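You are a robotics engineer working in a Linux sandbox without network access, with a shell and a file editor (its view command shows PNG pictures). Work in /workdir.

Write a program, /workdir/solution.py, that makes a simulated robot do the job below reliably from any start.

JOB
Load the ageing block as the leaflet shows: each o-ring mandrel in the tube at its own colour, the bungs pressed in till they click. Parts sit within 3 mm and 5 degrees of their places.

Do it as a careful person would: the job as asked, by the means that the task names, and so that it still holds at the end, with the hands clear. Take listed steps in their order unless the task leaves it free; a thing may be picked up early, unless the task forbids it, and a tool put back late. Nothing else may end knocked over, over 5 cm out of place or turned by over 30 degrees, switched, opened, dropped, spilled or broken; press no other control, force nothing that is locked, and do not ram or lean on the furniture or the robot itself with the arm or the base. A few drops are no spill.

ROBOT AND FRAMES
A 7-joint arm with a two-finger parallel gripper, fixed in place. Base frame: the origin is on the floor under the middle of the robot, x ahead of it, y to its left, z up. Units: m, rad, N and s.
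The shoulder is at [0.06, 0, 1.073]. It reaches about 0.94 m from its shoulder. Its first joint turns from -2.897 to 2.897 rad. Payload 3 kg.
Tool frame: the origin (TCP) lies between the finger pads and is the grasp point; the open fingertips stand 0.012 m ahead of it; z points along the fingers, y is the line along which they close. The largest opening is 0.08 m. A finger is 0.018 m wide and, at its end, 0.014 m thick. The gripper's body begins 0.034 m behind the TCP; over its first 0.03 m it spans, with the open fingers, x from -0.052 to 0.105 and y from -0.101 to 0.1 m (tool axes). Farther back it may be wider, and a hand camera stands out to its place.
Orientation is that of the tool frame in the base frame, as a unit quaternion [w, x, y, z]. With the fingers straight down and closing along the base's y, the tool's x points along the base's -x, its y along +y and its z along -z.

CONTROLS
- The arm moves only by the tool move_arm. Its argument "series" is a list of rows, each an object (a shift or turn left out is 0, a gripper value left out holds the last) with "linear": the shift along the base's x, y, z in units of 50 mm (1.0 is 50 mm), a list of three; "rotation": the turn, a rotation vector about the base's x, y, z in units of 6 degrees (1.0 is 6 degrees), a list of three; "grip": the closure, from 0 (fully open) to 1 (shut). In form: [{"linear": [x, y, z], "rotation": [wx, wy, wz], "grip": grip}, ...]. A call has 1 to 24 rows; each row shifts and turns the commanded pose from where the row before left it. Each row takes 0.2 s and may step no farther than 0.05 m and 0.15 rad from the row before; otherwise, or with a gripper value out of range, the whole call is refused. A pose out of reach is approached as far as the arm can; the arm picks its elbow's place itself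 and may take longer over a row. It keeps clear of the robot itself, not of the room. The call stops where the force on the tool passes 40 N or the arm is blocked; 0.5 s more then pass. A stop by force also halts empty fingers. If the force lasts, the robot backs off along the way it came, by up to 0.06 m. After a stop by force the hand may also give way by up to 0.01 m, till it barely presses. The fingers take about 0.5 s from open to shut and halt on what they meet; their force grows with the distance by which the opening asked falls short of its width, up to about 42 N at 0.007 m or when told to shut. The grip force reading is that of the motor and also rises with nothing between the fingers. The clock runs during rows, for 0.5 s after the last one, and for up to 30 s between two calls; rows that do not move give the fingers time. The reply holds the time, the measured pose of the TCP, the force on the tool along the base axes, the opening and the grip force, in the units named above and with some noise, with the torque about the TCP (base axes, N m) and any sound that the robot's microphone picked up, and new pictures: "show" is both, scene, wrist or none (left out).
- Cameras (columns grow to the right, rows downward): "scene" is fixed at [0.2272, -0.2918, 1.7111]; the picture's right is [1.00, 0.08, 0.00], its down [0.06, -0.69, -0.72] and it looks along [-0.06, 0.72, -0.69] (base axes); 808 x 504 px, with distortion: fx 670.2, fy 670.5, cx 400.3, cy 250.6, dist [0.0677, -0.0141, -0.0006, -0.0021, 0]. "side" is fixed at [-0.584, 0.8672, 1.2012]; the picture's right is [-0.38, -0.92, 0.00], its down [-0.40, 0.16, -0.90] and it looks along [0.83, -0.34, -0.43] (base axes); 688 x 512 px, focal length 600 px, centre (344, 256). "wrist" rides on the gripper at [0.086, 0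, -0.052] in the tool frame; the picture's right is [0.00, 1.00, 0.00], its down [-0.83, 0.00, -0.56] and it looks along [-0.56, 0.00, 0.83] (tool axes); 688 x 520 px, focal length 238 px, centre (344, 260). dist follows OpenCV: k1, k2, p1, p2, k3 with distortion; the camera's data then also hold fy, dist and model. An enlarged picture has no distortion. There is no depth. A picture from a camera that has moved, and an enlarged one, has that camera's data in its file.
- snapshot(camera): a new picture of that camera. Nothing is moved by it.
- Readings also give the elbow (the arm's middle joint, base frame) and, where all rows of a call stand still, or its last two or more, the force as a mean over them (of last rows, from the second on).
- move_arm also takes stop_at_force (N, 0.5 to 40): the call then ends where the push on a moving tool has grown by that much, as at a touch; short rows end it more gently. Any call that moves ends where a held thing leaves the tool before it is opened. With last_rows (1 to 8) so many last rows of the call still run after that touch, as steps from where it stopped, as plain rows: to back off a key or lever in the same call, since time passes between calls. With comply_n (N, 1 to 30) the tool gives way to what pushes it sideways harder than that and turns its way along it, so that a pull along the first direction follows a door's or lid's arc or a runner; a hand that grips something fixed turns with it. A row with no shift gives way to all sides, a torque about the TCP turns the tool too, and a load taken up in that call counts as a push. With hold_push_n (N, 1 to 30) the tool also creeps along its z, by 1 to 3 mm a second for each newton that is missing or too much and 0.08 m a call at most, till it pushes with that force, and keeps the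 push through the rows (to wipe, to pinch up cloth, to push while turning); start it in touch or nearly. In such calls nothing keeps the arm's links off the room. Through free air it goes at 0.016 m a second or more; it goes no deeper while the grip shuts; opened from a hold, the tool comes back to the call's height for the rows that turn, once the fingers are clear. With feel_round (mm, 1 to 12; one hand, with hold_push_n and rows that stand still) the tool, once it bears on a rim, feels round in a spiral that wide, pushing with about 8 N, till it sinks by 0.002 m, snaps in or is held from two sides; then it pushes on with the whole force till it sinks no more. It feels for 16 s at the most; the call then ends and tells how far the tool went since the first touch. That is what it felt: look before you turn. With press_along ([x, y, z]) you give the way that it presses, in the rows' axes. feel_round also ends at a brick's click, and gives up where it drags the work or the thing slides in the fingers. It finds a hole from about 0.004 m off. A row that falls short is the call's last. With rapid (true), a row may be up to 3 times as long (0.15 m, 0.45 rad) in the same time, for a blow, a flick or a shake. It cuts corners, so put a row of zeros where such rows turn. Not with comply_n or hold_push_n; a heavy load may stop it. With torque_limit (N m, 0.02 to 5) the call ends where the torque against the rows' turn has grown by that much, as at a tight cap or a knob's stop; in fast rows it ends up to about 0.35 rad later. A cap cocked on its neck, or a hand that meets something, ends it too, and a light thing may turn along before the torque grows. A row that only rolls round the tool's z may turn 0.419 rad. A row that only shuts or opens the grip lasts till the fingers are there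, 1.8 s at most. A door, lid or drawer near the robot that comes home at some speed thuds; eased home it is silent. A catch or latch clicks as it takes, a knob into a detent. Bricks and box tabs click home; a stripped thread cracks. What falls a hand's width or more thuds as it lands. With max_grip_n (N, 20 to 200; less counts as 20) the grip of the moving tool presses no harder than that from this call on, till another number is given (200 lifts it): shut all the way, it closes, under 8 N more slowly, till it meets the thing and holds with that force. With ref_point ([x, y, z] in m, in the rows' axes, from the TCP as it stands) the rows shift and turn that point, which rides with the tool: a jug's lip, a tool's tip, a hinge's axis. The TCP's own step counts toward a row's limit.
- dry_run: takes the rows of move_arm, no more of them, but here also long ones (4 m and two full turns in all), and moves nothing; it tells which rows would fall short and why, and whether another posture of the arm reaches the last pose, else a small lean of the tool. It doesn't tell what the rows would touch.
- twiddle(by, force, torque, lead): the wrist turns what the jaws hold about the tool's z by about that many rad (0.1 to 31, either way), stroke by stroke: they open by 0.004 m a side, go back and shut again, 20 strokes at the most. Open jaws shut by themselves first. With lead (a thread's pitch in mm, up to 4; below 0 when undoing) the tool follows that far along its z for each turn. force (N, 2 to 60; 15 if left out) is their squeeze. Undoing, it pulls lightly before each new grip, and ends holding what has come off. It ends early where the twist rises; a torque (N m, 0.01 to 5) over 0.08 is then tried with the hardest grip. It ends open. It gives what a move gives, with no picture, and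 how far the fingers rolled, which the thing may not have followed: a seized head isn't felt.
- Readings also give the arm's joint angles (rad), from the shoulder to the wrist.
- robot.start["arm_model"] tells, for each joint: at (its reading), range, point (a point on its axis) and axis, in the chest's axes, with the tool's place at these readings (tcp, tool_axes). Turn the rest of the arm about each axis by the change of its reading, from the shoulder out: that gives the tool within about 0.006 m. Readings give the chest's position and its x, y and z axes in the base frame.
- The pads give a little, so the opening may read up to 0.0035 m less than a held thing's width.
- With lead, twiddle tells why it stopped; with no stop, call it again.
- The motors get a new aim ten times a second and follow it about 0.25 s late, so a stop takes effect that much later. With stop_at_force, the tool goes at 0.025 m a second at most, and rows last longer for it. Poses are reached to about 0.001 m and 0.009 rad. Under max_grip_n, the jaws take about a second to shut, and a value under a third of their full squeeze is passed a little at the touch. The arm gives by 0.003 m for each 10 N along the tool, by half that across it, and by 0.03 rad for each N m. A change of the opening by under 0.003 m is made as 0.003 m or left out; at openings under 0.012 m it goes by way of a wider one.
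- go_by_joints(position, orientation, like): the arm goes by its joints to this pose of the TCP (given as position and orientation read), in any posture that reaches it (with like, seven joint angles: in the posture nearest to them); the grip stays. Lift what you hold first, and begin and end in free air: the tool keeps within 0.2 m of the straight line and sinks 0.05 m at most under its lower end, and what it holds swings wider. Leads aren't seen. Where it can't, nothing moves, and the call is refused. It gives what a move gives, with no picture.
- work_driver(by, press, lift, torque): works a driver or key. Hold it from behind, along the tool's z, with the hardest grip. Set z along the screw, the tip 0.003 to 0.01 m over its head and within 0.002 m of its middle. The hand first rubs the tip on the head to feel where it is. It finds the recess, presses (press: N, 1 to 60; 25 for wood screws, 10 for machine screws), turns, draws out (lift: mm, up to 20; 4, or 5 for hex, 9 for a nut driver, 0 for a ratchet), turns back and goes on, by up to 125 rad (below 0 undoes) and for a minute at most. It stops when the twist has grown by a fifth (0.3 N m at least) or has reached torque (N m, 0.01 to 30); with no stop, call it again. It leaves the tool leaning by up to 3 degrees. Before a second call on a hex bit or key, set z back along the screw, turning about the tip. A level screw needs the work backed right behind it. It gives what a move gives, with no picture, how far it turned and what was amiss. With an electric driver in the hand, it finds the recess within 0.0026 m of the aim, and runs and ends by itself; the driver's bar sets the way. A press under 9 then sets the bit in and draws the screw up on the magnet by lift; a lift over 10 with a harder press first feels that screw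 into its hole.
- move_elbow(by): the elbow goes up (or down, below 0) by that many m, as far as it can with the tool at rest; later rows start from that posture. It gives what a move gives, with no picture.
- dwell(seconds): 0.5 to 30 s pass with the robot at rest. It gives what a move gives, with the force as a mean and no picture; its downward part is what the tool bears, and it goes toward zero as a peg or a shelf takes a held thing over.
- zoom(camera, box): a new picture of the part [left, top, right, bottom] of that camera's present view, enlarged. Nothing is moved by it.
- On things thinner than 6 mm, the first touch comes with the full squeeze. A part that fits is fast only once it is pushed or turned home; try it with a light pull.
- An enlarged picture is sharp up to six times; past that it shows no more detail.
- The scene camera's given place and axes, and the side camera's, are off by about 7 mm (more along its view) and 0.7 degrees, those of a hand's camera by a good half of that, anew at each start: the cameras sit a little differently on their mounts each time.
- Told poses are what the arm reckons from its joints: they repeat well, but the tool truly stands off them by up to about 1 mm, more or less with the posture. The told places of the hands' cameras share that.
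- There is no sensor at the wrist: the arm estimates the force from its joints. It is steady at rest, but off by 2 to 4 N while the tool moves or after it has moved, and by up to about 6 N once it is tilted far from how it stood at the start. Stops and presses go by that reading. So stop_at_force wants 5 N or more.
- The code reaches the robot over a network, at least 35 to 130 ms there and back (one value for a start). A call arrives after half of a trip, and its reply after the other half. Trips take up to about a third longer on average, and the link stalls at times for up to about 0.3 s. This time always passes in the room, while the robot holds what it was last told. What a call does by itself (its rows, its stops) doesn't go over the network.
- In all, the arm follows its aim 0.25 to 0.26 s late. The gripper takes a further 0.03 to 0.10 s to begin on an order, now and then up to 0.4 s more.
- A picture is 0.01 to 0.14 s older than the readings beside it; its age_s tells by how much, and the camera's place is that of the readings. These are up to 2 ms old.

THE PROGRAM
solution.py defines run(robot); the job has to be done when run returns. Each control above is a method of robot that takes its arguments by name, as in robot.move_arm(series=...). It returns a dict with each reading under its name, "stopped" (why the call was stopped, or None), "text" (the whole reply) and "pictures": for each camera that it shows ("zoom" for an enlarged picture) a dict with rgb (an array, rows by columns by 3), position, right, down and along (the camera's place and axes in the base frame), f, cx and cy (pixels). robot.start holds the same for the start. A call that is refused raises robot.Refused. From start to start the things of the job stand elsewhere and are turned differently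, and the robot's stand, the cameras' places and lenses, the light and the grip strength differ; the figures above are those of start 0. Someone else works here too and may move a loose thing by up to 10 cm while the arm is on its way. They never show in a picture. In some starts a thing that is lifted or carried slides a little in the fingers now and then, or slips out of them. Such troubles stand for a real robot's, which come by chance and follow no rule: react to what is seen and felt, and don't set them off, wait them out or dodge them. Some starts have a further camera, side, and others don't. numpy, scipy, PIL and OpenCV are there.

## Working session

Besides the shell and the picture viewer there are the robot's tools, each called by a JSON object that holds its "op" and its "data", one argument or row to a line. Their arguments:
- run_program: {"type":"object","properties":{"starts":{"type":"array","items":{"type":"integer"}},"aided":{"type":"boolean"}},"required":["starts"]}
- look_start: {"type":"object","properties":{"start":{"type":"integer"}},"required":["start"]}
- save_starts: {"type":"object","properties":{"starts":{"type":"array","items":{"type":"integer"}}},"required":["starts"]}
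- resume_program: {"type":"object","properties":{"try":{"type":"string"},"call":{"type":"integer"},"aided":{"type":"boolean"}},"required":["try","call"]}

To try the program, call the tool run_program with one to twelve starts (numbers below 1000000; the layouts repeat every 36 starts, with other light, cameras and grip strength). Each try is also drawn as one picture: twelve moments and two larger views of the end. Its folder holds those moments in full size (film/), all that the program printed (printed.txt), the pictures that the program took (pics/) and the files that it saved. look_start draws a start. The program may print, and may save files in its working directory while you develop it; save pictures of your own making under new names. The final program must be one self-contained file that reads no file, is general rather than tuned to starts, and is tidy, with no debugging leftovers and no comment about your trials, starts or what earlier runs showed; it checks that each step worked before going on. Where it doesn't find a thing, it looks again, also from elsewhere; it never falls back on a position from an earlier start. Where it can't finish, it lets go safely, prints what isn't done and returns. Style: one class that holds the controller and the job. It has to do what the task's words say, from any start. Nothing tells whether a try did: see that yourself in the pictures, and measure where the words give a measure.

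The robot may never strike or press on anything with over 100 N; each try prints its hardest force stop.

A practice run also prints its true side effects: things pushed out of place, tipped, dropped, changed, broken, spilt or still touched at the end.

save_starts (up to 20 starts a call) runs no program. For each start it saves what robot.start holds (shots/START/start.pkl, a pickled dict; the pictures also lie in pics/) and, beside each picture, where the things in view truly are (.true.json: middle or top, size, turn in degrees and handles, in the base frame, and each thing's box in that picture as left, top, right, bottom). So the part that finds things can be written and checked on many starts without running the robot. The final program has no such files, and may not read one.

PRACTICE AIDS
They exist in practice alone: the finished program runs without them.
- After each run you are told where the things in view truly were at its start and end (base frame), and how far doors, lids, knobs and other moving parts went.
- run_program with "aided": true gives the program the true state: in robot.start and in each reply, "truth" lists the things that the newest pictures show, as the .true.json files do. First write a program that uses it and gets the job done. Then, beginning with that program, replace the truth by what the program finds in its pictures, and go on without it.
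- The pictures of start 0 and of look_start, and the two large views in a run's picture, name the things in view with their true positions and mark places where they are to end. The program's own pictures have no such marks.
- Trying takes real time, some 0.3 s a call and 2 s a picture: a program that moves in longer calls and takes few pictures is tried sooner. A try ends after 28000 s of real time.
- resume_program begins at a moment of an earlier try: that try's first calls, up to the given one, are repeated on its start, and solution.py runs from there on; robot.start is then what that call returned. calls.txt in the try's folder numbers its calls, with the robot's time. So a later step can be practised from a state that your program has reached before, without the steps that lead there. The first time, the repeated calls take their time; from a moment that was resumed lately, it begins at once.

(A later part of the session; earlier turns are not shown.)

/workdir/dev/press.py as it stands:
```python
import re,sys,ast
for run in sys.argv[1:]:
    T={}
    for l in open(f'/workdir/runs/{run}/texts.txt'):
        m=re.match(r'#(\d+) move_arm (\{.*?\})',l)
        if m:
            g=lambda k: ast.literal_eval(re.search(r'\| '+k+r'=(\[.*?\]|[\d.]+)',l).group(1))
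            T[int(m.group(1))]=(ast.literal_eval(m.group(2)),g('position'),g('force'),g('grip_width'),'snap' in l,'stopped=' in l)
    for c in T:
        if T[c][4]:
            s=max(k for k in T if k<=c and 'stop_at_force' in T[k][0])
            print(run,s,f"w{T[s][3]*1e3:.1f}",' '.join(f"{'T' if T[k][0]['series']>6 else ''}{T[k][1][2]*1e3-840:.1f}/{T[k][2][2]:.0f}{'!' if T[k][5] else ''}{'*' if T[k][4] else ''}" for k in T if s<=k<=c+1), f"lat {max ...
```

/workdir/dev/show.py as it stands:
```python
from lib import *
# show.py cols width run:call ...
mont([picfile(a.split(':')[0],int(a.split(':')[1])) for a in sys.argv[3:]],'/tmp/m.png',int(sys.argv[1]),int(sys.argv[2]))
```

{"op": "run_program", "data": {
  "starts": [0,3,4,6,7,8],
  "aided": true
}}

```text
start 0: the program ran to its end; ended at 694 s after 481 calls; force stops 0; side effects: none; picture: runs/017_start0/film.png
truly, at the start (base frame, m): ageing block middle [0.205, 0.624, 0.757], turned -33.0 degrees; ageing tube middle [-0.149, 0.755, 0.772], turned 0.0 degrees; ageing tube middle [0.018, 0.573, 0.772], turned -115.0 degrees; ageing tube middle [0.026, 0.82, 0.776], turned 64.0 degrees; ageing tube middle [0.084, 0.793, 0.776], turned 64.0 degrees; o-ring mandrel middle [0.413, 0.41, 0.762], turned 16.0 degrees; o-ring mandrel middle [0.257, 0.331, 0.762], turned 50.0 degrees; o-ring mandrel middle [0.385, 0.358, 0.762], turned -17.0 degrees; o-ring mandrel middle [0.336, 0.336, 0.762], turned 86.0 degrees; vent pipe middle [0.274, 0.464, 0.766], turned 49.0 degrees; vent pipe middle [0.309, 0.434, 0.766], turned 49.0 degrees; vent pipe middle [0.304, 0.499, 0.766], turned 49.0 degrees; vent pipe middle [0.339, 0.469, 0.766], turned 49.0 degrees; bored bung middle [0.087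, 0.56, 0.742], turned 27.0 degrees; bored bung middle [0.141, 0.424, 0.742], turned 150.0 degrees; bored bung middle [0.062, 0.617, 0.742], turned -122.0 degrees
truly, at the end (base frame, m): ageing block middle [0.205, 0.624, 0.757], turned -33.0 degrees; ageing tube middle [0.186, 0.647, 0.787], turned -12.0 degrees; ageing tube middle [0.138, 0.679, 0.787], turned -113.0 degrees; ageing tube middle [0.281, 0.585, 0.787], turned -94.0 degrees; ageing tube middle [0.234, 0.616, 0.787], turned 126.0 degrees; o-ring mandrel middle [0.139, 0.679, 0.781], turned 61.0 degrees; o-ring mandrel middle [0.187, 0.647, 0.781], turned 38.0 degrees; o-ring mandrel middle [0.233, 0.616, 0.781], turned 45.0 degrees; o-ring mandrel middle [0.282, 0.585, 0.781], turned -75.0 degrees; vent pipe middle [0.138, 0.679, 0.856], turned 52.0 degrees; vent pipe middle [0.281, 0.585, 0.856], turned 55.0 degrees; vent pipe middle [0.186, 0.647, 0.856], turned 27.0 degrees; vent pipe middle [0.234, 0.616, 0.856], turned 55.0 degrees; bored bung middle [0.234, 0.616, 0.83], turned 126.0 degrees; bored bung middle [0.138, 0.679, 0.83], turned -113.0 degrees; bored bung middle [0.281, 0.585, 0.83], turned 176.0 degrees
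[416] green station: the pipe isn't where it was
[440] green station: the pipe isn't where it was
loaded 16 clicked 4 calls 481 real 894

start 3: the program ran to its end; ended at 933 s after 609 calls; force stops 2, the hardest at 46 N; side effects: ab bung2 on the floor; picture: runs/017_start3/film.png
truly, at the start (base frame, m): ageing block middle [0.635, 0.273, 0.757], turned -42.0 degrees; ageing tube middle [0.491, 0.429, 0.772], turned -129.0 degrees; ageing tube middle [0.429, 0.437, 0.772], turned 116.0 degrees; ageing tube middle [0.421, 0.526, 0.772], turned 91.0 degrees; ageing tube middle [0.622, 0.461, 0.776], turned 4.0 degrees; o-ring mandrel middle [0.635, 0.092, 0.762], turned -174.0 degrees; o-ring mandrel middle [0.583, -0.059, 0.762], turned -2.0 degrees; o-ring mandrel middle [0.672, 0.042, 0.762], turned -160.0 degrees; o-ring mandrel middle [0.495, -0.033, 0.762], turned 11.0 degrees; vent pipe middle [0.509, 0.108, 0.766], turned -2.0 degrees; vent pipe middle [0.508, 0.062, 0.766], turned -2.0 degrees; vent pipe middle [0.555, 0.106, 0.766], turned -2.0 degrees; vent pipe middle [0.554, 0.06, 0.766], turned -2.0 degrees; bored bung middle [0.416, 0.305, 0.742], turned 2.0 degrees; bored bung middle [0.47, 0.337, 0.742], turned 9.0 degrees; bored bung middle [0.456, 0.242, 0.742], turned -175.0 degrees
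truly, at the end (base frame, m): ageing block middle [0.638, 0.271, 0.757], turned -43.0 degrees; ageing tube middle [0.708, 0.22, 0.787], turned -147.0 degrees; ageing tube middle [0.665, 0.258, 0.787], turned -22.0 degrees; ageing tube middle [0.623, 0.297, 0.787], turned 23.0 degrees; ageing tube middle [0.582, 0.336, 0.787], turned 73.0 degrees; o-ring mandrel middle [0.582, 0.335, 0.781], turned -68.0 degrees; o-ring mandrel middle [0.622, 0.297, 0.781], turned 32.0 degrees; o-ring mandrel middle [0.665, 0.259, 0.781], turned 125.0 degrees; o-ring mandrel middle [0.709, 0.22, 0.781], turned 43.0 degrees; vent pipe middle [0.51, 0.107, 0.766], turned -2.0 degrees; vent pipe middle [0.581, 0.336, 0.856], turned 25.0 degrees; vent pipe middle [0.623, 0.297, 0.856], turned -5.0 degrees; vent pipe middle [0.665, 0.258, 0.856], turned 15.0 degrees; bored bung middle [0.582, 0.336, 0.83], turned -17.0 degrees; bored bung middle [0.665, 0.258, 0.83], turned -22.0 degrees; bored bung middle [0.362, 0.522, 0.014], turned -145.0 degrees
[199] green station: the mandrel isn't seen in its place
[281] red station: the bung isn't seen in its place
[320] red station: stopped in row 2: the force on the tool passed its limit at 46 N (the readings are from after the stop); the commanded pose is now the measured one
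[358] black station: the bung isn't where it was
[432] green station: no bung is to be seen
[450] green station: no bung is to be seen
[469] green station: no bung is to be seen
[487] green station: no bung is to be seen
[505] green station: no bung is to be seen
[524] green station: no bung is to be seen
[542] green station: no bung is to be seen
loaded 14 clicked 3 calls 609 real 1139

start 4: the program ran to its end; ended at 502 s after 394 calls; force stops 0; side effects: none; picture: runs/017_start4/film.png
truly, at the start (base frame, m): ageing block middle [0.249, -0.575, 0.757], turned 0.0 degrees; ageing tube middle [0.531, -0.332, 0.772], turned -25.0 degrees; ageing tube middle [0.319, -0.465, 0.772], turned -39.0 degrees; ageing tube middle [0.606, -0.483, 0.772], turned -20.0 degrees; ageing tube middle [0.411, -0.478, 0.776], turned -103.0 degrees; o-ring mandrel middle [-0.058, -0.575, 0.762], turned -33.0 degrees; o-ring mandrel middle [0.053, -0.493, 0.762], turned 78.0 degrees; o-ring mandrel middle [-0.012, -0.447, 0.762], turned -63.0 degrees; o-ring mandrel middle [-0.073, -0.434, 0.762], turned -100.0 degrees; vent pipe middle [0.183, -0.447, 0.766], turned -80.0 degrees; vent pipe middle [0.137, -0.455, 0.766], turned -80.0 degrees; vent pipe middle [0.191, -0.492, 0.766], turned -80.0 degrees; vent pipe middle [0.146, -0.5, 0.766], turned -80.0 degrees; bored bung middle [0.342, -0.358, 0.742], turned -41.0 degrees; bored bung middle [0.258, -0.369, 0.742], turned -123.0 degrees; bored bung middle [0.067, -0.312, 0.742], turned 62.0 degrees
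truly, at the end (base frame, m): ageing block middle [0.249, -0.575, 0.757], turned 0.0 degrees; ageing tube middle [0.334, -0.566, 0.787], turned -27.0 degrees; ageing tube middle [0.164, -0.566, 0.787], turned -73.0 degrees; ageing tube middle [0.221, -0.566, 0.787], turned -30.0 degrees; ageing tube middle [0.277, -0.565, 0.787], turned -96.0 degrees; o-ring mandrel middle [0.164, -0.567, 0.781], turned -52.0 degrees; o-ring mandrel middle [0.221, -0.566, 0.781], turned 95.0 degrees; o-ring mandrel middle [0.276, -0.566, 0.781], turned -43.0 degrees; o-ring mandrel middle [0.335, -0.566, 0.781], turned -56.0 degrees; vent pipe middle [0.163, -0.566, 0.856], turned -125.0 degrees; vent pipe middle [0.221, -0.566, 0.856], turned -79.0 degrees; vent pipe middle [0.277, -0.565, 0.856], turned -49.0 degrees; vent pipe middle [0.334, -0.565, 0.856], turned -79.0 degrees; bored bung middle [0.221, -0.566, 0.83], turned -120.0 degrees; bored bung middle [0.277, -0.565, 0.83], turned -96.0 degrees; bored bung middle [0.164, -0.566, 0.83], turned 107.0 degrees
[193] green station: the mandrel isn't seen in its place
loaded 16 clicked 4 calls 394 real 662

start 6: the program ran to its end; ended at 617 s after 466 calls; force stops 0; side effects: none; picture: runs/017_start6/film.png
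truly, at the start (base frame, m): ageing block middle [0.581, 0.424, 0.757], turned 148.0 degrees; ageing tube middle [0.264, 0.487, 0.772], turned -85.0 degrees; ageing tube middle [0.215, 0.43, 0.772], turned 13.0 degrees; ageing tube middle [0.285, 0.711, 0.772], turned 167.0 degrees; ageing tube middle [0.373, 0.648, 0.776], turned 63.0 degrees; o-ring mandrel middle [0.696, 0.248, 0.762], turned 74.0 degrees; o-ring mandrel middle [0.65, 0.207, 0.762], turned 106.0 degrees; o-ring mandrel middle [0.646, 0.104, 0.762], turned 54.0 degrees; o-ring mandrel middle [0.631, 0.012, 0.762], turned -101.0 degrees; vent pipe middle [0.51, 0.19, 0.766], turned 61.0 degrees; vent pipe middle [0.55, 0.167, 0.766], turned 61.0 degrees; vent pipe middle [0.533, 0.23, 0.766], turned 61.0 degrees; vent pipe middle [0.573, 0.207, 0.766], turned 61.0 degrees; bored bung middle [0.318, 0.382, 0.742], turned -28.0 degrees; bored bung middle [0.436, 0.54, 0.742], turned -175.0 degrees; bored bung middle [0.427, 0.351, 0.742], turned -144.0 degrees
truly, at the end (base frame, m): ageing block middle [0.582, 0.425, 0.757], turned 148.0 degrees; ageing tube middle [0.553, 0.433, 0.787], turned -103.0 degrees; ageing tube middle [0.65, 0.372, 0.787], turned -177.0 degrees; ageing tube middle [0.601, 0.402, 0.787], turned 114.0 degrees; ageing tube middle [0.505, 0.462, 0.787], turned 121.0 degrees; o-ring mandrel middle [0.65, 0.371, 0.781], turned -40.0 degrees; o-ring mandrel middle [0.601, 0.402, 0.781], turned 149.0 degrees; o-ring mandrel middle [0.553, 0.432, 0.781], turned 135.0 degrees; o-ring mandrel middle [0.504, 0.461, 0.781], turned -104.0 degrees; vent pipe middle [0.553, 0.433, 0.856], turned 95.0 degrees; vent pipe middle [0.65, 0.372, 0.856], turned 85.0 degrees; vent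 pipe middle [0.504, 0.462, 0.856], turned 79.0 degrees; vent pipe middle [0.601, 0.403, 0.856], turned 93.0 degrees; bored bung middle [0.601, 0.402, 0.83], turned -66.0 degrees; bored bung middle [0.505, 0.462, 0.83], turned -59.0 degrees; bored bung middle [0.65, 0.372, 0.83], turned 93.0 degrees
[192] green station: the mandrel isn't seen in its place
[400] red station: the pipe isn't seen in its place
loaded 16 clicked 4 calls 466 real 919

start 7: the program ran to its end; ended at 1184 s after 694 calls; force stops 0; side effects: none; picture: runs/017_start7/film.png
truly, at the start (base frame, m): ageing block middle [0.22, 0.656, 0.757], turned -35.0 degrees; ageing tube middle [-0.111, 0.676, 0.776], turned 57.0 degrees; ageing tube middle [0.083, 0.636, 0.772], turned -141.0 degrees; ageing tube middle [0.013, 0.8, 0.772], turned -176.0 degrees; ageing tube middle [0.082, 0.76, 0.772], turned 91.0 degrees; o-ring mandrel middle [0.338, 0.523, 0.762], turned 89.0 degrees; o-ring mandrel middle [0.261, 0.346, 0.762], turned -27.0 degrees; o-ring mandrel middle [0.344, 0.36, 0.762], turned 130.0 degrees; o-ring mandrel middle [0.244, 0.284, 0.762], turned -74.0 degrees; vent pipe middle [0.374, 0.46, 0.766], turned 26.0 degrees; vent pipe middle [0.395, 0.418, 0.766], turned 26.0 degrees; vent pipe middle [0.416, 0.48, 0.766], turned 26.0 degrees; vent pipe middle [0.436, 0.439, 0.766], turned 26.0 degrees; bored bung middle [0.045, 0.557, 0.742], turned 81.0 degrees; bored bung middle [0.12, 0.527, 0.742], turned -110.0 degrees; bored bung middle [0.24, 0.484, 0.742], turned 175.0 degrees
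truly, at the end (base frame, m): ageing block middle [0.22, 0.656, 0.757], turned -35.0 degrees; ageing tube middle [0.202, 0.679, 0.787], turned 69.0 degrees; ageing tube middle [0.156, 0.712, 0.787], turned -120.0 degrees; ageing tube middle [0.296, 0.614, 0.787], turned -166.0 degrees; ageing tube middle [0.249, 0.647, 0.787], turned 90.0 degrees; o-ring mandrel middle [0.155, 0.712, 0.781], turned 148.0 degrees; o-ring mandrel middle [0.203, 0.679, 0.781], turned -55.0 degrees; o-ring mandrel middle [0.248, 0.647, 0.781], turned 150.0 degrees; o-ring mandrel middle [0.296, 0.613, 0.781], turned -75.0 degrees; vent pipe middle [0.155, 0.712, 0.856], turned 25.0 degrees; vent pipe middle [0.202, 0.679, 0.856], turned 49.0 degrees; vent pipe middle [0.416, 0.48, 0.766], turned 26.0 degrees; vent pipe middle [0.437, 0.439, 0.766], turned 26.0 degrees; bored bung middle [0.156, 0.712, 0.83], turned 150.0 degrees; bored bung middle [0.202, 0.679, 0.83], turned -21.0 degrees; bored bung middle [0.218, 0.434, 0.742], turned 130.0 degrees
[358] blue station: the bung isn't where it was
[386] blue station: the bung isn't where it was
[415] blue station: the bung isn't where it was
[445] blue station: the bung isn't where it was
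[473] blue station: the bung isn't where it was
[477] green station: the bung isn't where it was
[506] green station: the bung isn't where it was
[536] green station: the bung isn't where it was
[564] green station: the bung isn't where it was
[593] green station: the bung isn't where it was
[622] green station: the bung isn't where it was
[650] green station: the bung isn't where it was
loaded 12 clicked 2 calls 694 real 1099

start 8: the program ran to its end; ended at 556 s after 410 calls; force stops 0; side effects: none; picture: runs/017_start8/film.png
truly, at the start (base frame, m): ageing block middle [0.687, 0.324, 0.757], turned -119.0 degrees; ageing tube middle [0.517, 0.533, 0.772], turned -43.0 degrees; ageing tube middle [0.485, 0.605, 0.772], turned -101.0 degrees; ageing tube middle [0.573, 0.659, 0.772], turned -94.0 degrees; ageing tube middle [0.683, 0.505, 0.776], turned -3.0 degrees; o-ring mandrel middle [0.743, 0.069, 0.762], turned -94.0 degrees; o-ring mandrel middle [0.523, 0.07, 0.762], turned 132.0 degrees; o-ring mandrel middle [0.743, 0.01, 0.762], turned 11.0 degrees; o-ring mandrel middle [0.559, 0.019, 0.762], turned 108.0 degrees; vent pipe middle [0.572, 0.173, 0.766], turned 0.0 degrees; vent pipe middle [0.572, 0.127, 0.766], turned 0.0 degrees; vent pipe middle [0.618, 0.173, 0.766], turned 0.0 degrees; vent pipe middle [0.618, 0.127, 0.766], turned 0.0 degrees; bored bung middle [0.474, 0.42, 0.742], turned 80.0 degrees; bored bung middle [0.538, 0.449, 0.742], turned -19.0 degrees; bored bung middle [0.533, 0.287, 0.742], turned -72.0 degrees
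truly, at the end (base frame, m): ageing block middle [0.687, 0.324, 0.757], turned -119.0 degrees; ageing tube middle [0.736, 0.395, 0.787], turned -79.0 degrees; ageing tube middle [0.708, 0.344, 0.787], turned -149.0 degrees; ageing tube middle [0.653, 0.245, 0.787], turned -81.0 degrees; ageing tube middle [0.681, 0.294, 0.787], turned -134.0 degrees; o-ring mandrel middle [0.737, 0.394, 0.781], turned -105.0 degrees; o-ring mandrel middle [0.707, 0.344, 0.781], turned 93.0 degrees; o-ring mandrel middle [0.682, 0.295, 0.781], turned -134.0 degrees; o-ring mandrel middle [0.652, 0.245, 0.781], turned 118.0 degrees; vent pipe middle [0.708, 0.345, 0.856], turned -28.0 degrees; vent pipe middle [0.736, 0.395, 0.856], turned -55.0 degrees; vent pipe middle [0.653, 0.245, 0.856], turned -28.0 degrees; vent pipe middle [0.681, 0.294, 0.856], turned -55.0 degrees; bored bung middle [0.681, 0.294, 0.83], turned -44.0 degrees; bored bung middle [0.708, 0.344, 0.83], turned 31.0 degrees; bored bung middle [0.653, 0.245, 0.83], turned 9.0 degrees
[187] green station: the mandrel isn't seen in its place
loaded 16 clicked 4 calls 410 real 749
```

```bash
cd /workdir; sed -n '/^bung 0/,/^bung 2/p' runs/017_start3/detail.txt | cut -c1-190 | grep -v "held#\|block#"; echo; python3 dev/press.py 017_start{0,3,4,6,7,8}
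```

```text
bung 0 tilt 0 call 202 t 282.3: at [414. 305. 731.] turn -1 lean 0 plan s 0.4
   bung#205 0.89 dfoot [ 2.6  0.2 -0. ] dtop [ 2.6  0.2 -0. ]
   bung#209 0.78 dfoot [ 0.2 -0.2  0.1] dtop [ 0.2 -0.2  0.1]
   tube#214 0.49 dfoot [ 0.8 -0.1 -0. ] dtop [ 0.8 -0.2 -0. ]
   pushed: foot z 3.2 turn -23 snapped False Fmax 29.3
   in: turn -23 foot-seat [ 4.8 -0.1  3.2] w 0.0307
   pushed: foot z 4.5 turn 57 snapped False Fmax 31.6
   STOP 253 stopped in row 2: the force on the tool passed its limit at 42 N (the readings are from after the stop); the commanded pose is now the measured one
   pushed: foot z 3.7 turn -98 snapped False Fmax 32.3
   pushed: foot z 4.6 turn 122 snapped False Fmax 36.0
   pushed: foot z 3.9 turn -99 snapped False Fmax 37.0
   bung#281 0.77 dfoot [ 4.1 -0.9 -4.8] dtop [ 4.1 -0.9 -4.8]
   not seated bung 0
!! red station: the bung isn't seen in its place
   bung#283 0.93 dfoot [ 5.6 -0.8 -6.1] dtop [ 5.6 -0.8 -6.1]
   not seated bung 0
   bung#285 0.19 dfoot [ 2.6  2.3 -8. ] dtop [ 2.6  2.3 -8. ]
   not seated bung 0
   bung#287 0.90 dfoot [ 4.6 -1.  -4.8] dtop [ 4.6 -1.  -4.8]
   not seated bung 0
bench ['rack', 'stand'] bun:0.75 bun:0.71 bun:0.70 pip:0.56 pip:0.54 pip~:0.56 pip:0.50 call 299
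   fallen pipe [494.8  93.7 737.4] tilt 93 yaw 78
bung 0 tilt 0 call 300 t 422.6: at [456. 244. 731.] turn -2 lean 0 plan s 2.6
   bung#304 0.85 dfoot [ 1.8 -1.2  0. ] dtop [ 1.8 -1.2  0. ]
   bung#310 0.76 dfoot [0.2 0.2 0.1] dtop [0.3 0.2 0.1]
   tube#315 0.36 dfoot [0.2 0.9 0. ] dtop [0.2 0.9 0. ]
   STOP 320 stopped in row 2: the force on the tool passed its limit at 46 N (the readings are from after the stop); the commanded pose is now the measured one
!! red station: stopped in row 2: the force on the tool passed its limit at 46 N (the readings are from after the stop); the commanded pose is now the measured one
put down call 320
   heard thud call 328
   heard thud, thud call 329
   rest [360.9 548.8 730.6] tilt 0
   bung#331 0.93 dfoot [ 2.   1.9 -6.1] dtop [ 2.   1.9 -6.1]
   bung#335 0.88 dfoot [-0.2 -0.3  0.1] dtop [-0.2 -0.4  0.1]
   bung#340 0.81 dfoot [ 0.2 -0.2  0.3] dtop [ 0.2 -0.2  0.3]
   heard snap call 350
   pushed: foot z -0.3 turn 47 snapped True Fmax 34.5
   bung#354 0.92 dfoot [1.2 1.7 0. ] dtop [1.2 1.7 0. ]
bung 1 tilt 0 call 355 t 494.7: at [361. 549. 731.] turn -1 lean 0 plan s 0.3
   bung#358 0.13 dfoot [-6.3 -7.1  0. ] dtop [-6.3 -7.1  0. ]
!! black station: the bung isn't where it was
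   bung#360 0.17 dfoot [-2.6 -1.1 -7.7] dtop [-2.6 -1.1 -7.7]
   not seated bung 1
   bung#362 0.18 dfoot [-2.4 -2.1 -8.2] dtop [-2.4 -2.1 -8.2]
   not seated bung 1
   bung#364 0.18 dfoot [-2.5  2.3 -8.7] dtop [-2.5  2.3 -8.7]
   not seated bung 1
bench ['rack', 'stand'] bun:0.75 bun:0.71 pip:0.58 pip:0.54 pip:0.51 pip~:0.57 call 376
   fallen pipe [493.3  93.7 737.4] tilt 93 yaw 78
bung 1 tilt 0 call 377 t 537.3: at [456. 134. 731.] turn -9 lean 0 plan s 2.9
   bung#381 0.86 dfoot [ 0.6 -2.3 -0.1] dtop [ 0.6 -2.3 -0.1]
   bung#385 0.69 dfoot [ 0.3 -0.6  0.1] dtop [ 0.3 -0.6  0.1]
   tube#390 0.54 dfoot [-0.3  0.7 -0. ] dtop [-0.3  0.7 -0. ]
   heard snap call 400
   pushed: foot z 0.1 turn -28 snapped True Fmax 17.3
   in: turn -28 foot-seat [0.6 0.6 0.1] w 0.0298
   bung#404 0.89 dfoot [ 0.7  0.4 -0.2] dtop [ 0.7  0.4 -0.2]
bung 2 tilt 0 call 405 t 574.4: at [471. 337. 731.] turn -9 lean 0 plan s 0.2

017_start0 227 w30.1 5.5/1 T6.5/2 6.3/6 6.0/9 5.6/12 4.8/16 4.3/19 3.9/22 -0.4/19* -0.2/2 lat 2
017_start0 258 w30.1 11.6/1! 10.1/3 8.9/6 6.2/7 5.7/9 5.0/13 4.4/16 -0.1/12* 0.0/2 lat 3
017_start0 288 w31.7 6.3/-0 T6.6/0 6.4/6 5.4/9 5.0/11 4.3/15 3.7/20 -0.6/18* -0.4/2 lat 2
017_start0 318 w32.0 7.5/0 T8.2/3 8.1/7 8.0/11 7.7/15 7.6/19 7.1/25 6.6/27 6.0/31 6.7/2 T8.0/5 8.0/4 7.8/7 7.8/11 7.1/15 6.7/18 6.1/22 6.1/24 5.4/28 1.5/26* 1.9/3 lat 3
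017_start3 337 w49.0 0.5/0 0.6/-0 0.1/-2 -0.1/-1 T5.8/-2 5.7/2 5.3/6 4.6/10 3.9/12 3.3/15 3.0/17 -1.1/15* -0.4/-2 lat 4
017_start3 394 w29.8 9.0/4 6.5/4 5.7/6 5.0/11 4.2/14 3.8/17 0.1/15* 0.1/6 lat 2
017_start3 421 w29.8 10.2/7 7.5/8 7.1/10 6.9/12 6.2/17 5.6/20 5.2/22 1.2/22* 1.3/6 lat 5
017_start4 217 w30.1 8.8/7 5.8/8 5.3/12 4.8/16 4.5/19 3.5/22 -0.3/19* -0.2/7 lat 5
017_start4 244 w31.8 7.6/7 5.3/7 4.4/11 4.1/15 3.2/17 -0.7/14* -0.6/6 lat 4
017_start4 270 w31.5 8.8/3! 8.3/5 7.0/9 4.7/7 3.9/12 3.2/15 2.8/19 -1.6/14* -1.4/1 lat 2
017_start4 298 w30.1 8.3/7 7.5/10 5.1/10 4.6/13 3.9/16 3.2/21 2.6/25 -1.3/22* -1.2/6 lat 2
017_start6 211 w31.9 11.9/1! 11.9/5 11.8/9 11.3/11 10.9/15 9.9/15 8.1/15 6.8/17 4.5/17 4.1/19 4.0/22 3.5/24 3.3/29 T4.7/-0 T8.1/4 8.0/8 7.8/10 7.4/13 6.9/17 6.0/19 5.2/21 4.7/23 4.2/27 4.1/29 2.6/33 T3.1/2 T7.9/1 7.8/3 7.7/7 7.5/9 7.2/12 6.5/16 6.2/19 3.1/18 3.0/24 2.7/27 2.7/30 2.4/34 2.9/2 T7.3/-1 T8.8/4 8.7/7 8.6/11 8.4/15 8.0/18 7.8/20 7.5/24 6.9/28 4.3/27 -2.6/21 -2.9/28 -3.0/30 -3.0/34 -3.1/39 T-2.7/5 T7.4/0 T7.4/0 6.5/4 5.8/7 3.0/7 2.9/12 2.5/14 1.6/17 1.4/19 1.1/23 0.6/26 0.2/28 -3.6/27* -3.3/1 lat 13
017_start6 306 w31.9 8.4/7 7.5/9 5.3/10 4.8/12 4.4/16 3.6/18 3.3/21 -1.1/17* -1.0/5 lat 3
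017_start6 334 w29.9 6.0/1 T6.9/0 6.5/5 5.5/8 5.2/10 4.5/13 0.1/12* 0.2/1 lat 4
017_start6 363 w31.3 5.5/1 T5.9/1 5.8/6 5.0/8 4.5/10 3.8/14 3.3/18 2.5/21 -1.1/18* -1.2/1 lat 4
017_start7 250 w31.7 6.1/-0 T5.5/-1 5.1/3 4.7/6 4.0/10 3.2/12 2.8/15 2.1/17 1.4/20 -2.6/19* -2.3/1 lat 3
017_start7 282 w31.5 5.8/0 T5.8/-0 5.7/3 5.4/7 5.2/9 4.5/12 4.1/15 3.4/18 3.0/22 -1.4/19* -0.8/-2 lat 3
017_start8 208 w31.1 7.2/1 T7.8/4 7.7/7 7.4/9 6.8/12 6.4/14 5.9/17 1.1/13* 1.3/2 lat 3
017_start8 237 w31.1 5.3/1 T5.1/1 4.9/6 4.6/9 3.7/12 3.3/13 2.8/16 2.5/20 -2.0/16* -1.8/1 lat 2
017_start8 267 w31.1 5.7/1 T5.3/0 4.4/3 4.3/6 3.9/11 3.8/15 3.3/18 2.9/21 2.7/24 2.5/27 1.7/30 2.3/-0 T6.3/1 5.6/1 4.0/1 3.8/4 3.4/9 3.0/12 2.6/16 2.2/17 1.7/22 1.4/23 0.7/27 -3.5/23* -2.6/-1 lat 3
017_start8 313 w32.2 5.9/0 T6.8/0 6.7/4 5.7/7 4.7/10 4.3/14 -0.1/9* -0.1/1 lat 2
```

```bash
cd /workdir && sed -n '/^bung 2/,/^pipe 0/p' runs/017_start7/detail.txt | cut -c1-190 | grep -v "held#\|block#" | head -14; grep "^bench" runs/017_start7/detail.txt | head -1; sed -n '/^pipe 3/,$p' runs/017_start0/detail.txt | cut -c1-150 | grep -v "held#\|block#"| head -16; grep -B1 -A4 "not seated" runs/017_start{4,6,8}/detail.txt | grep -v "block#"| cut -c1-150
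```

```text
bung 2 tilt 0 call 297 t 440.1: at [217. 434. 730.] turn -10 lean 0 plan s 0.3
   bung#301 0.35 dfoot [-0.6 -4.8  0. ] dtop [-0.6 -4.8  0. ]
!! blue station: the bung isn't where it was
   bung#303 0.17 dfoot [-1.5 -2.5 -8.3] dtop [-1.5 -2.5 -8.3]
   not seated bung 2
   bung#305 0.17 dfoot [ 0.9 -2.7 -8.1] dtop [ 0.9 -2.7 -8.1]
   not seated bung 2
   bung#307 0.13 dfoot [-2.8 -2.5 -6.8] dtop [-2.8 -2.5 -6.8]
   not seated bung 2
bench ['stand'] bun:0.89 bun:0.60 pip:0.69 pip:0.68 pip:0.60 pip:0.57 call 325
bung 2 tilt 0 call 326 t 497.1: at [217. 434. 730.] turn -10 lean 0 plan s 1.7
   bung#329 0.35 dfoot [-2.4 -3.6  0. ] dtop [-2.4 -3.6  0. ]
!! blue station: the bung isn't where it was
   bung#331 0.17 dfoot [-0.8 -2.5 -8.5] dtop [-0.8 -2.5 -8.5]
bench ['rack', 'stand'] tub:0.59 tub:0.54 tub:0.49 tub:0.39 red:0.67 bla:0.67 blu:0.66 gre:0.67 bun:0.89 bun:0.87 bun:0.86 bun:0.86 pip:0.66 pip:0.66 pip:0.59 pip:0.53 call 24
pipe 3 tilt 82 call 412 t 559.5: at [607. 126. 735.] turn 38 lean -39 plan s 0.3
   pipe#416 0.23 dfoot [1.6 5.3 0. ] dtop [ 8.9 -0.9  0. ]
!! green station: the pipe isn't where it was
   pipe#419 0.13 dfoot [-2.5 -1.6  1. ] dtop [-2.5 -1.6  1. ]
   not seated pipe 3
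   pipe#421 0.15 dfoot [-0.5  1.5 -1.9] dtop [-0.5  1.5 -1.9]
   not seated pipe 3
   pipe#423 0.14 dfoot [-0.2 -2.5  0.8] dtop [-0.2 -2.5  0.8]
   not seated pipe 3
bench ['rack', 'stand'] pip~:0.59 call 435
   fallen pipe [596.5  88.9 739.3] tilt 82 yaw 54
pipe 3 tilt 82 call 436 t 608.4: at [578.  64. 735.] turn 43 lean -39 plan s 2.5
   pipe#440 0.28 dfoot [-10.9  -2.5   0. ] dtop [-3.4 -8.8 -0. ]
!! green station: the pipe isn't where it was
   pipe#443 0.15 dfoot [-2.5  0.9 -1. ] dtop [-2.5  0.9 -1. ]
   not seated pipe 3
runs/017_start4/detail.txt-   mandrel#193 0.35 dfoot [ 0.1 -0.   0.9] dtop [ 0.1 -0.   0.9]
runs/017_start4/detail.txt:   not seated mandrel 3
runs/017_start4/detail.txt-!! green station: the mandrel isn't seen in its place
runs/017_start4/detail.txt-   mandrel#195 0.37 dfoot [-0.1 -0.7 -0.2] dtop [-0.1 -0.7 -0.2]
runs/017_start4/detail.txt:   not seated mandrel 3
runs/017_start4/detail.txt-   mandrel#197 0.38 dfoot [-0.  -1.  -0.1] dtop [-0.  -1.  -0.1]
runs/017_start4/detail.txt:   not seated mandrel 3
runs/017_start4/detail.txt-   mandrel#199 0.44 dfoot [-0.9 -2.  -2.2] dtop [-0.9 -2.  -2.2]
runs/017_start4/detail.txt-bung 0 tilt 0 call 200 t 279.4: at [  68. -312.  729.] turn -1 lean 0 plan s 0.3
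runs/017_start4/detail.txt-   bung#203 0.87 dfoot [-0.4  0.2 -0.1] dtop [-0.4  0.2 -0.1]
runs/017_start4/detail.txt-   bung#208 0.79 dfoot [ 0.1 -0.2  0. ] dtop [ 0.1 -0.2  0. ]
--
runs/017_start6/detail.txt-   mandrel#192 0.35 dfoot [ 0.8 -0.   0.9] dtop [ 0.8 -0.   0.9]
runs/017_start6/detail.txt:   not seated mandrel 3
runs/017_start6/detail.txt-!! green station: the mandrel isn't seen in its place
runs/017_start6/detail.txt-   mandrel#194 0.44 dfoot [ 2.4  1.4 -1.9] dtop [ 2.4  1.4 -1.9]
runs/017_start6/detail.txt-bung 0 tilt 0 call 195 t 279.9: at [427. 352. 730.] turn -4 lean 0 plan s 0.4
runs/017_start6/detail.txt-   bung#198 0.87 dfoot [-0.6  0.3 -0.1] dtop [-0.6  0.3 -0.1]
--
runs/017_start6/detail.txt-   pipe#400 0.89 dfoot [ 2.5  2.5 -0.8] dtop [ 2.4  2.5 -0.8]
runs/017_start6/detail.txt:   not seated pipe 0
runs/017_start6/detail.txt-!! red station: the pipe isn't seen in its place
runs/017_start6/detail.txt-   pipe#402 0.79 dfoot [ 1.9  1.8 -0. ] dtop [ 1.9  1.7 -0. ]
runs/017_start6/detail.txt-pipe 1 tilt 0 call 403 t 537.7: at [572. 208. 735.] turn -2 lean 0 plan s 0.3
runs/017_start6/detail.txt-   pipe#406 0.90 dfoot [ 0.4  0.4 -0.1] dtop [ 0.4  0.4 -0.1]
--
runs/017_start8/detail.txt-   mandrel#187 0.35 dfoot [-1.7  0.   1.8] dtop [-1.7  0.   1.8]
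runs/017_start8/detail.txt:   not seated mandrel 3
runs/017_start8/detail.txt-!! green station: the mandrel isn't seen in its place
runs/017_start8/detail.txt-   mandrel#189 0.42 dfoot [-1.5 -0.7  1.7] dtop [-1.5 -0.7  1.7]
runs/017_start8/detail.txt-bung 0 tilt 0 call 190 t 280.0: at [502. 164. 730.] turn 0 lean 12 plan s 0.8
runs/017_start8/detail.txt-   bung#193 0.85 dfoot [-0.3  0.5  0.1] dtop [-0.3  0.5  0.1]
```

```bash
cd /workdir && sed -n '/^bung 0/,/pushed/p' runs/017_start3/detail.txt | cut -c1-150 | head -12;  sed -n '/^bung 0/,/^bung 1/p' runs/017_start6/detail.txt | cut -c1-150 ; sed -n '/^#21[5-9] /p;/^#22[0-9] /p' runs/017_start3/texts.txt | grep move_arm | cut -d'|' -f1,2,3 | cut -c1-150; python3 dev/show.py 3 420 017_start3:214 017_start3:216 017_start3:281 017_start7:301 017_start7:300 017_start4:193
```

```text
bung 0 tilt 0 call 202 t 282.3: at [414. 305. 731.] turn -1 lean 0 plan s 0.4
   bung#205 0.89 dfoot [ 2.6  0.2 -0. ] dtop [ 2.6  0.2 -0. ]
   bung#209 0.78 dfoot [ 0.2 -0.2  0.1] dtop [ 0.2 -0.2  0.1]
   block#213 0.93 d [ 1.2 -0.3  0. ]
   held#214 0.58 dfoot [ 0.1 -0.3 -0. ] dtop [ 0.1 -0.3 -0. ]
   held#214 0.68 dfoot [-3.1 -0.5  1.8] dtop [-2.7 -0.5  1.8]
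   held#214 0.68 dfoot [-3.  -0.5  1.7] dtop [-2.6 -0.5  1.7]
   tube#214 0.49 dfoot [ 0.8 -0.1 -0. ] dtop [ 0.8 -0.2 -0. ]
   held#216 0.63 dfoot [ 0.1  0.1 -0. ] dtop [ 0.2  0.1 -0. ]
   held#216 0.65 dfoot [ 3.5 -0.2 -1.7] dtop [ 2.6 -0.2 -1.7]
   held#216 0.70 dfoot [ 3.3 -0.2 -1.7] dtop [ 2.7 -0.2 -1.7]
   pushed: foot z 3.2 turn -23 snapped False Fmax 29.3
bung 0 tilt 0 call 195 t 279.9: at [427. 352. 730.] turn -4 lean 0 plan s 0.4
   bung#198 0.87 dfoot [-0.6  0.3 -0.1] dtop [-0.6  0.3 -0.1]
   bung#202 0.78 dfoot [ 0.3 -0.   0.2] dtop [ 0.3 -0.   0.2]
   block#206 0.76 d [0.2 0.5 0. ]
   held#207 0.55 dfoot [ 0. -0.  0.] dtop [ 0. -0.  0.]
   held#207 0.62 dfoot [-3.1  0.2  1.7] dtop [-2.9  0.2  1.7]
   held#207 0.63 dfoot [-2.8  0.2  1.5] dtop [-2.6  0.2  1.5]
   tube#207 0.49 dfoot [-1.4 -0.5 -0. ] dtop [-1.3 -0.6 -0. ]
   held#209 0.59 dfoot [ 0.6 -0.   0. ] dtop [ 0.6 -0.   0. ]
   held#209 0.65 dfoot [ 1.9  0.1 -0.8] dtop [ 1.8  0.1 -0.8]
   held#209 0.65 dfoot [ 1.8  0.1 -0.8] dtop [ 1.8  0.1 -0.8]
   pushed: foot z 3.2 turn -12 snapped False Fmax 29.0
   in: turn -12 foot-seat [2.9 1.2 3.2] w 0.0313
   pushed: foot z 1.6 turn 68 snapped False Fmax 32.8
   pushed: foot z 1.4 turn -92 snapped False Fmax 34.3
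   pushed: foot z -4.2 turn 133 snapped False Fmax 38.7
   heard snap call 282
   pushed: foot z -4.8 turn -97 snapped True Fmax 28.2
   bung#286 0.82 dfoot [ 1.5  0.2 -0.8] dtop [ 1.5  0.2 -0.8]
bung 1 tilt 0 call 287 t 396.5: at [318. 383. 730.] turn 4 lean 0 plan s 0.3
#215 move_arm {'series': 4} t=299.1 | position=[0.5758, 0.3369, 0.8613] | force=[-1.3, 0.3, -1.0] 
#217 move_arm {'series': 3} t=300.7 | position=[0.5757, 0.3375, 0.8589] | force=[-0.9, -0.5, -0.9] 
#218 move_arm {'series': 5, 'stop_at_force': 8} stopped=stopped in row 5: the force on the tool changed by as much as was asked; the commanded pose no
#219 move_arm {'series': 2} t=303.4 | position=[0.5761, 0.3375, 0.8522] | force=[-0.3, -0.1, 4.5] 
#220 move_arm {'series': 2} t=304.4 | position=[0.576, 0.3373, 0.8521] | force=[-0.6, -0.3, 9.6] 
#221 move_arm {'series': 2} t=305.4 | position=[0.5764, 0.3381, 0.8514] | force=[0.0, 1.0, 11.1] 
#222 move_arm {'series': 2} t=306.4 | position=[0.5761, 0.3379, 0.8513] | force=[-0.2, 0.8, 14.3] 
#223 move_arm {'series': 2} t=307.4 | position=[0.5776, 0.3381, 0.8485] | force=[5.6, 1.7, 14.4] 
#224 move_arm {'series': 2} t=308.4 | position=[0.5782, 0.338, 0.8475] | force=[7.6, 1.3, 15.6] 
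#225 move_arm {'series': 2} t=309.3 | position=[0.5795, 0.3373, 0.8458] | force=[9.7, 4.4, 14.9] 
#226 move_arm {'series': 2} t=310.3 | position=[0.5794, 0.3374, 0.845] | force=[10.3, 1.8, 18.7] 
#227 move_arm {'series': 2} t=311.3 | position=[0.5795, 0.3376, 0.8446] | force=[11.5, 0.5, 22.1] 
#228 move_arm {'series': 2} t=312.3 | position=[0.5795, 0.3378, 0.8445] | force=[9.6, -0.2, 26.2] 
#229 move_arm {'series': 2} t=313.3 | position=[0.5794, 0.338, 0.8445] | force=[9.1, -0.4, 29.3] 
```

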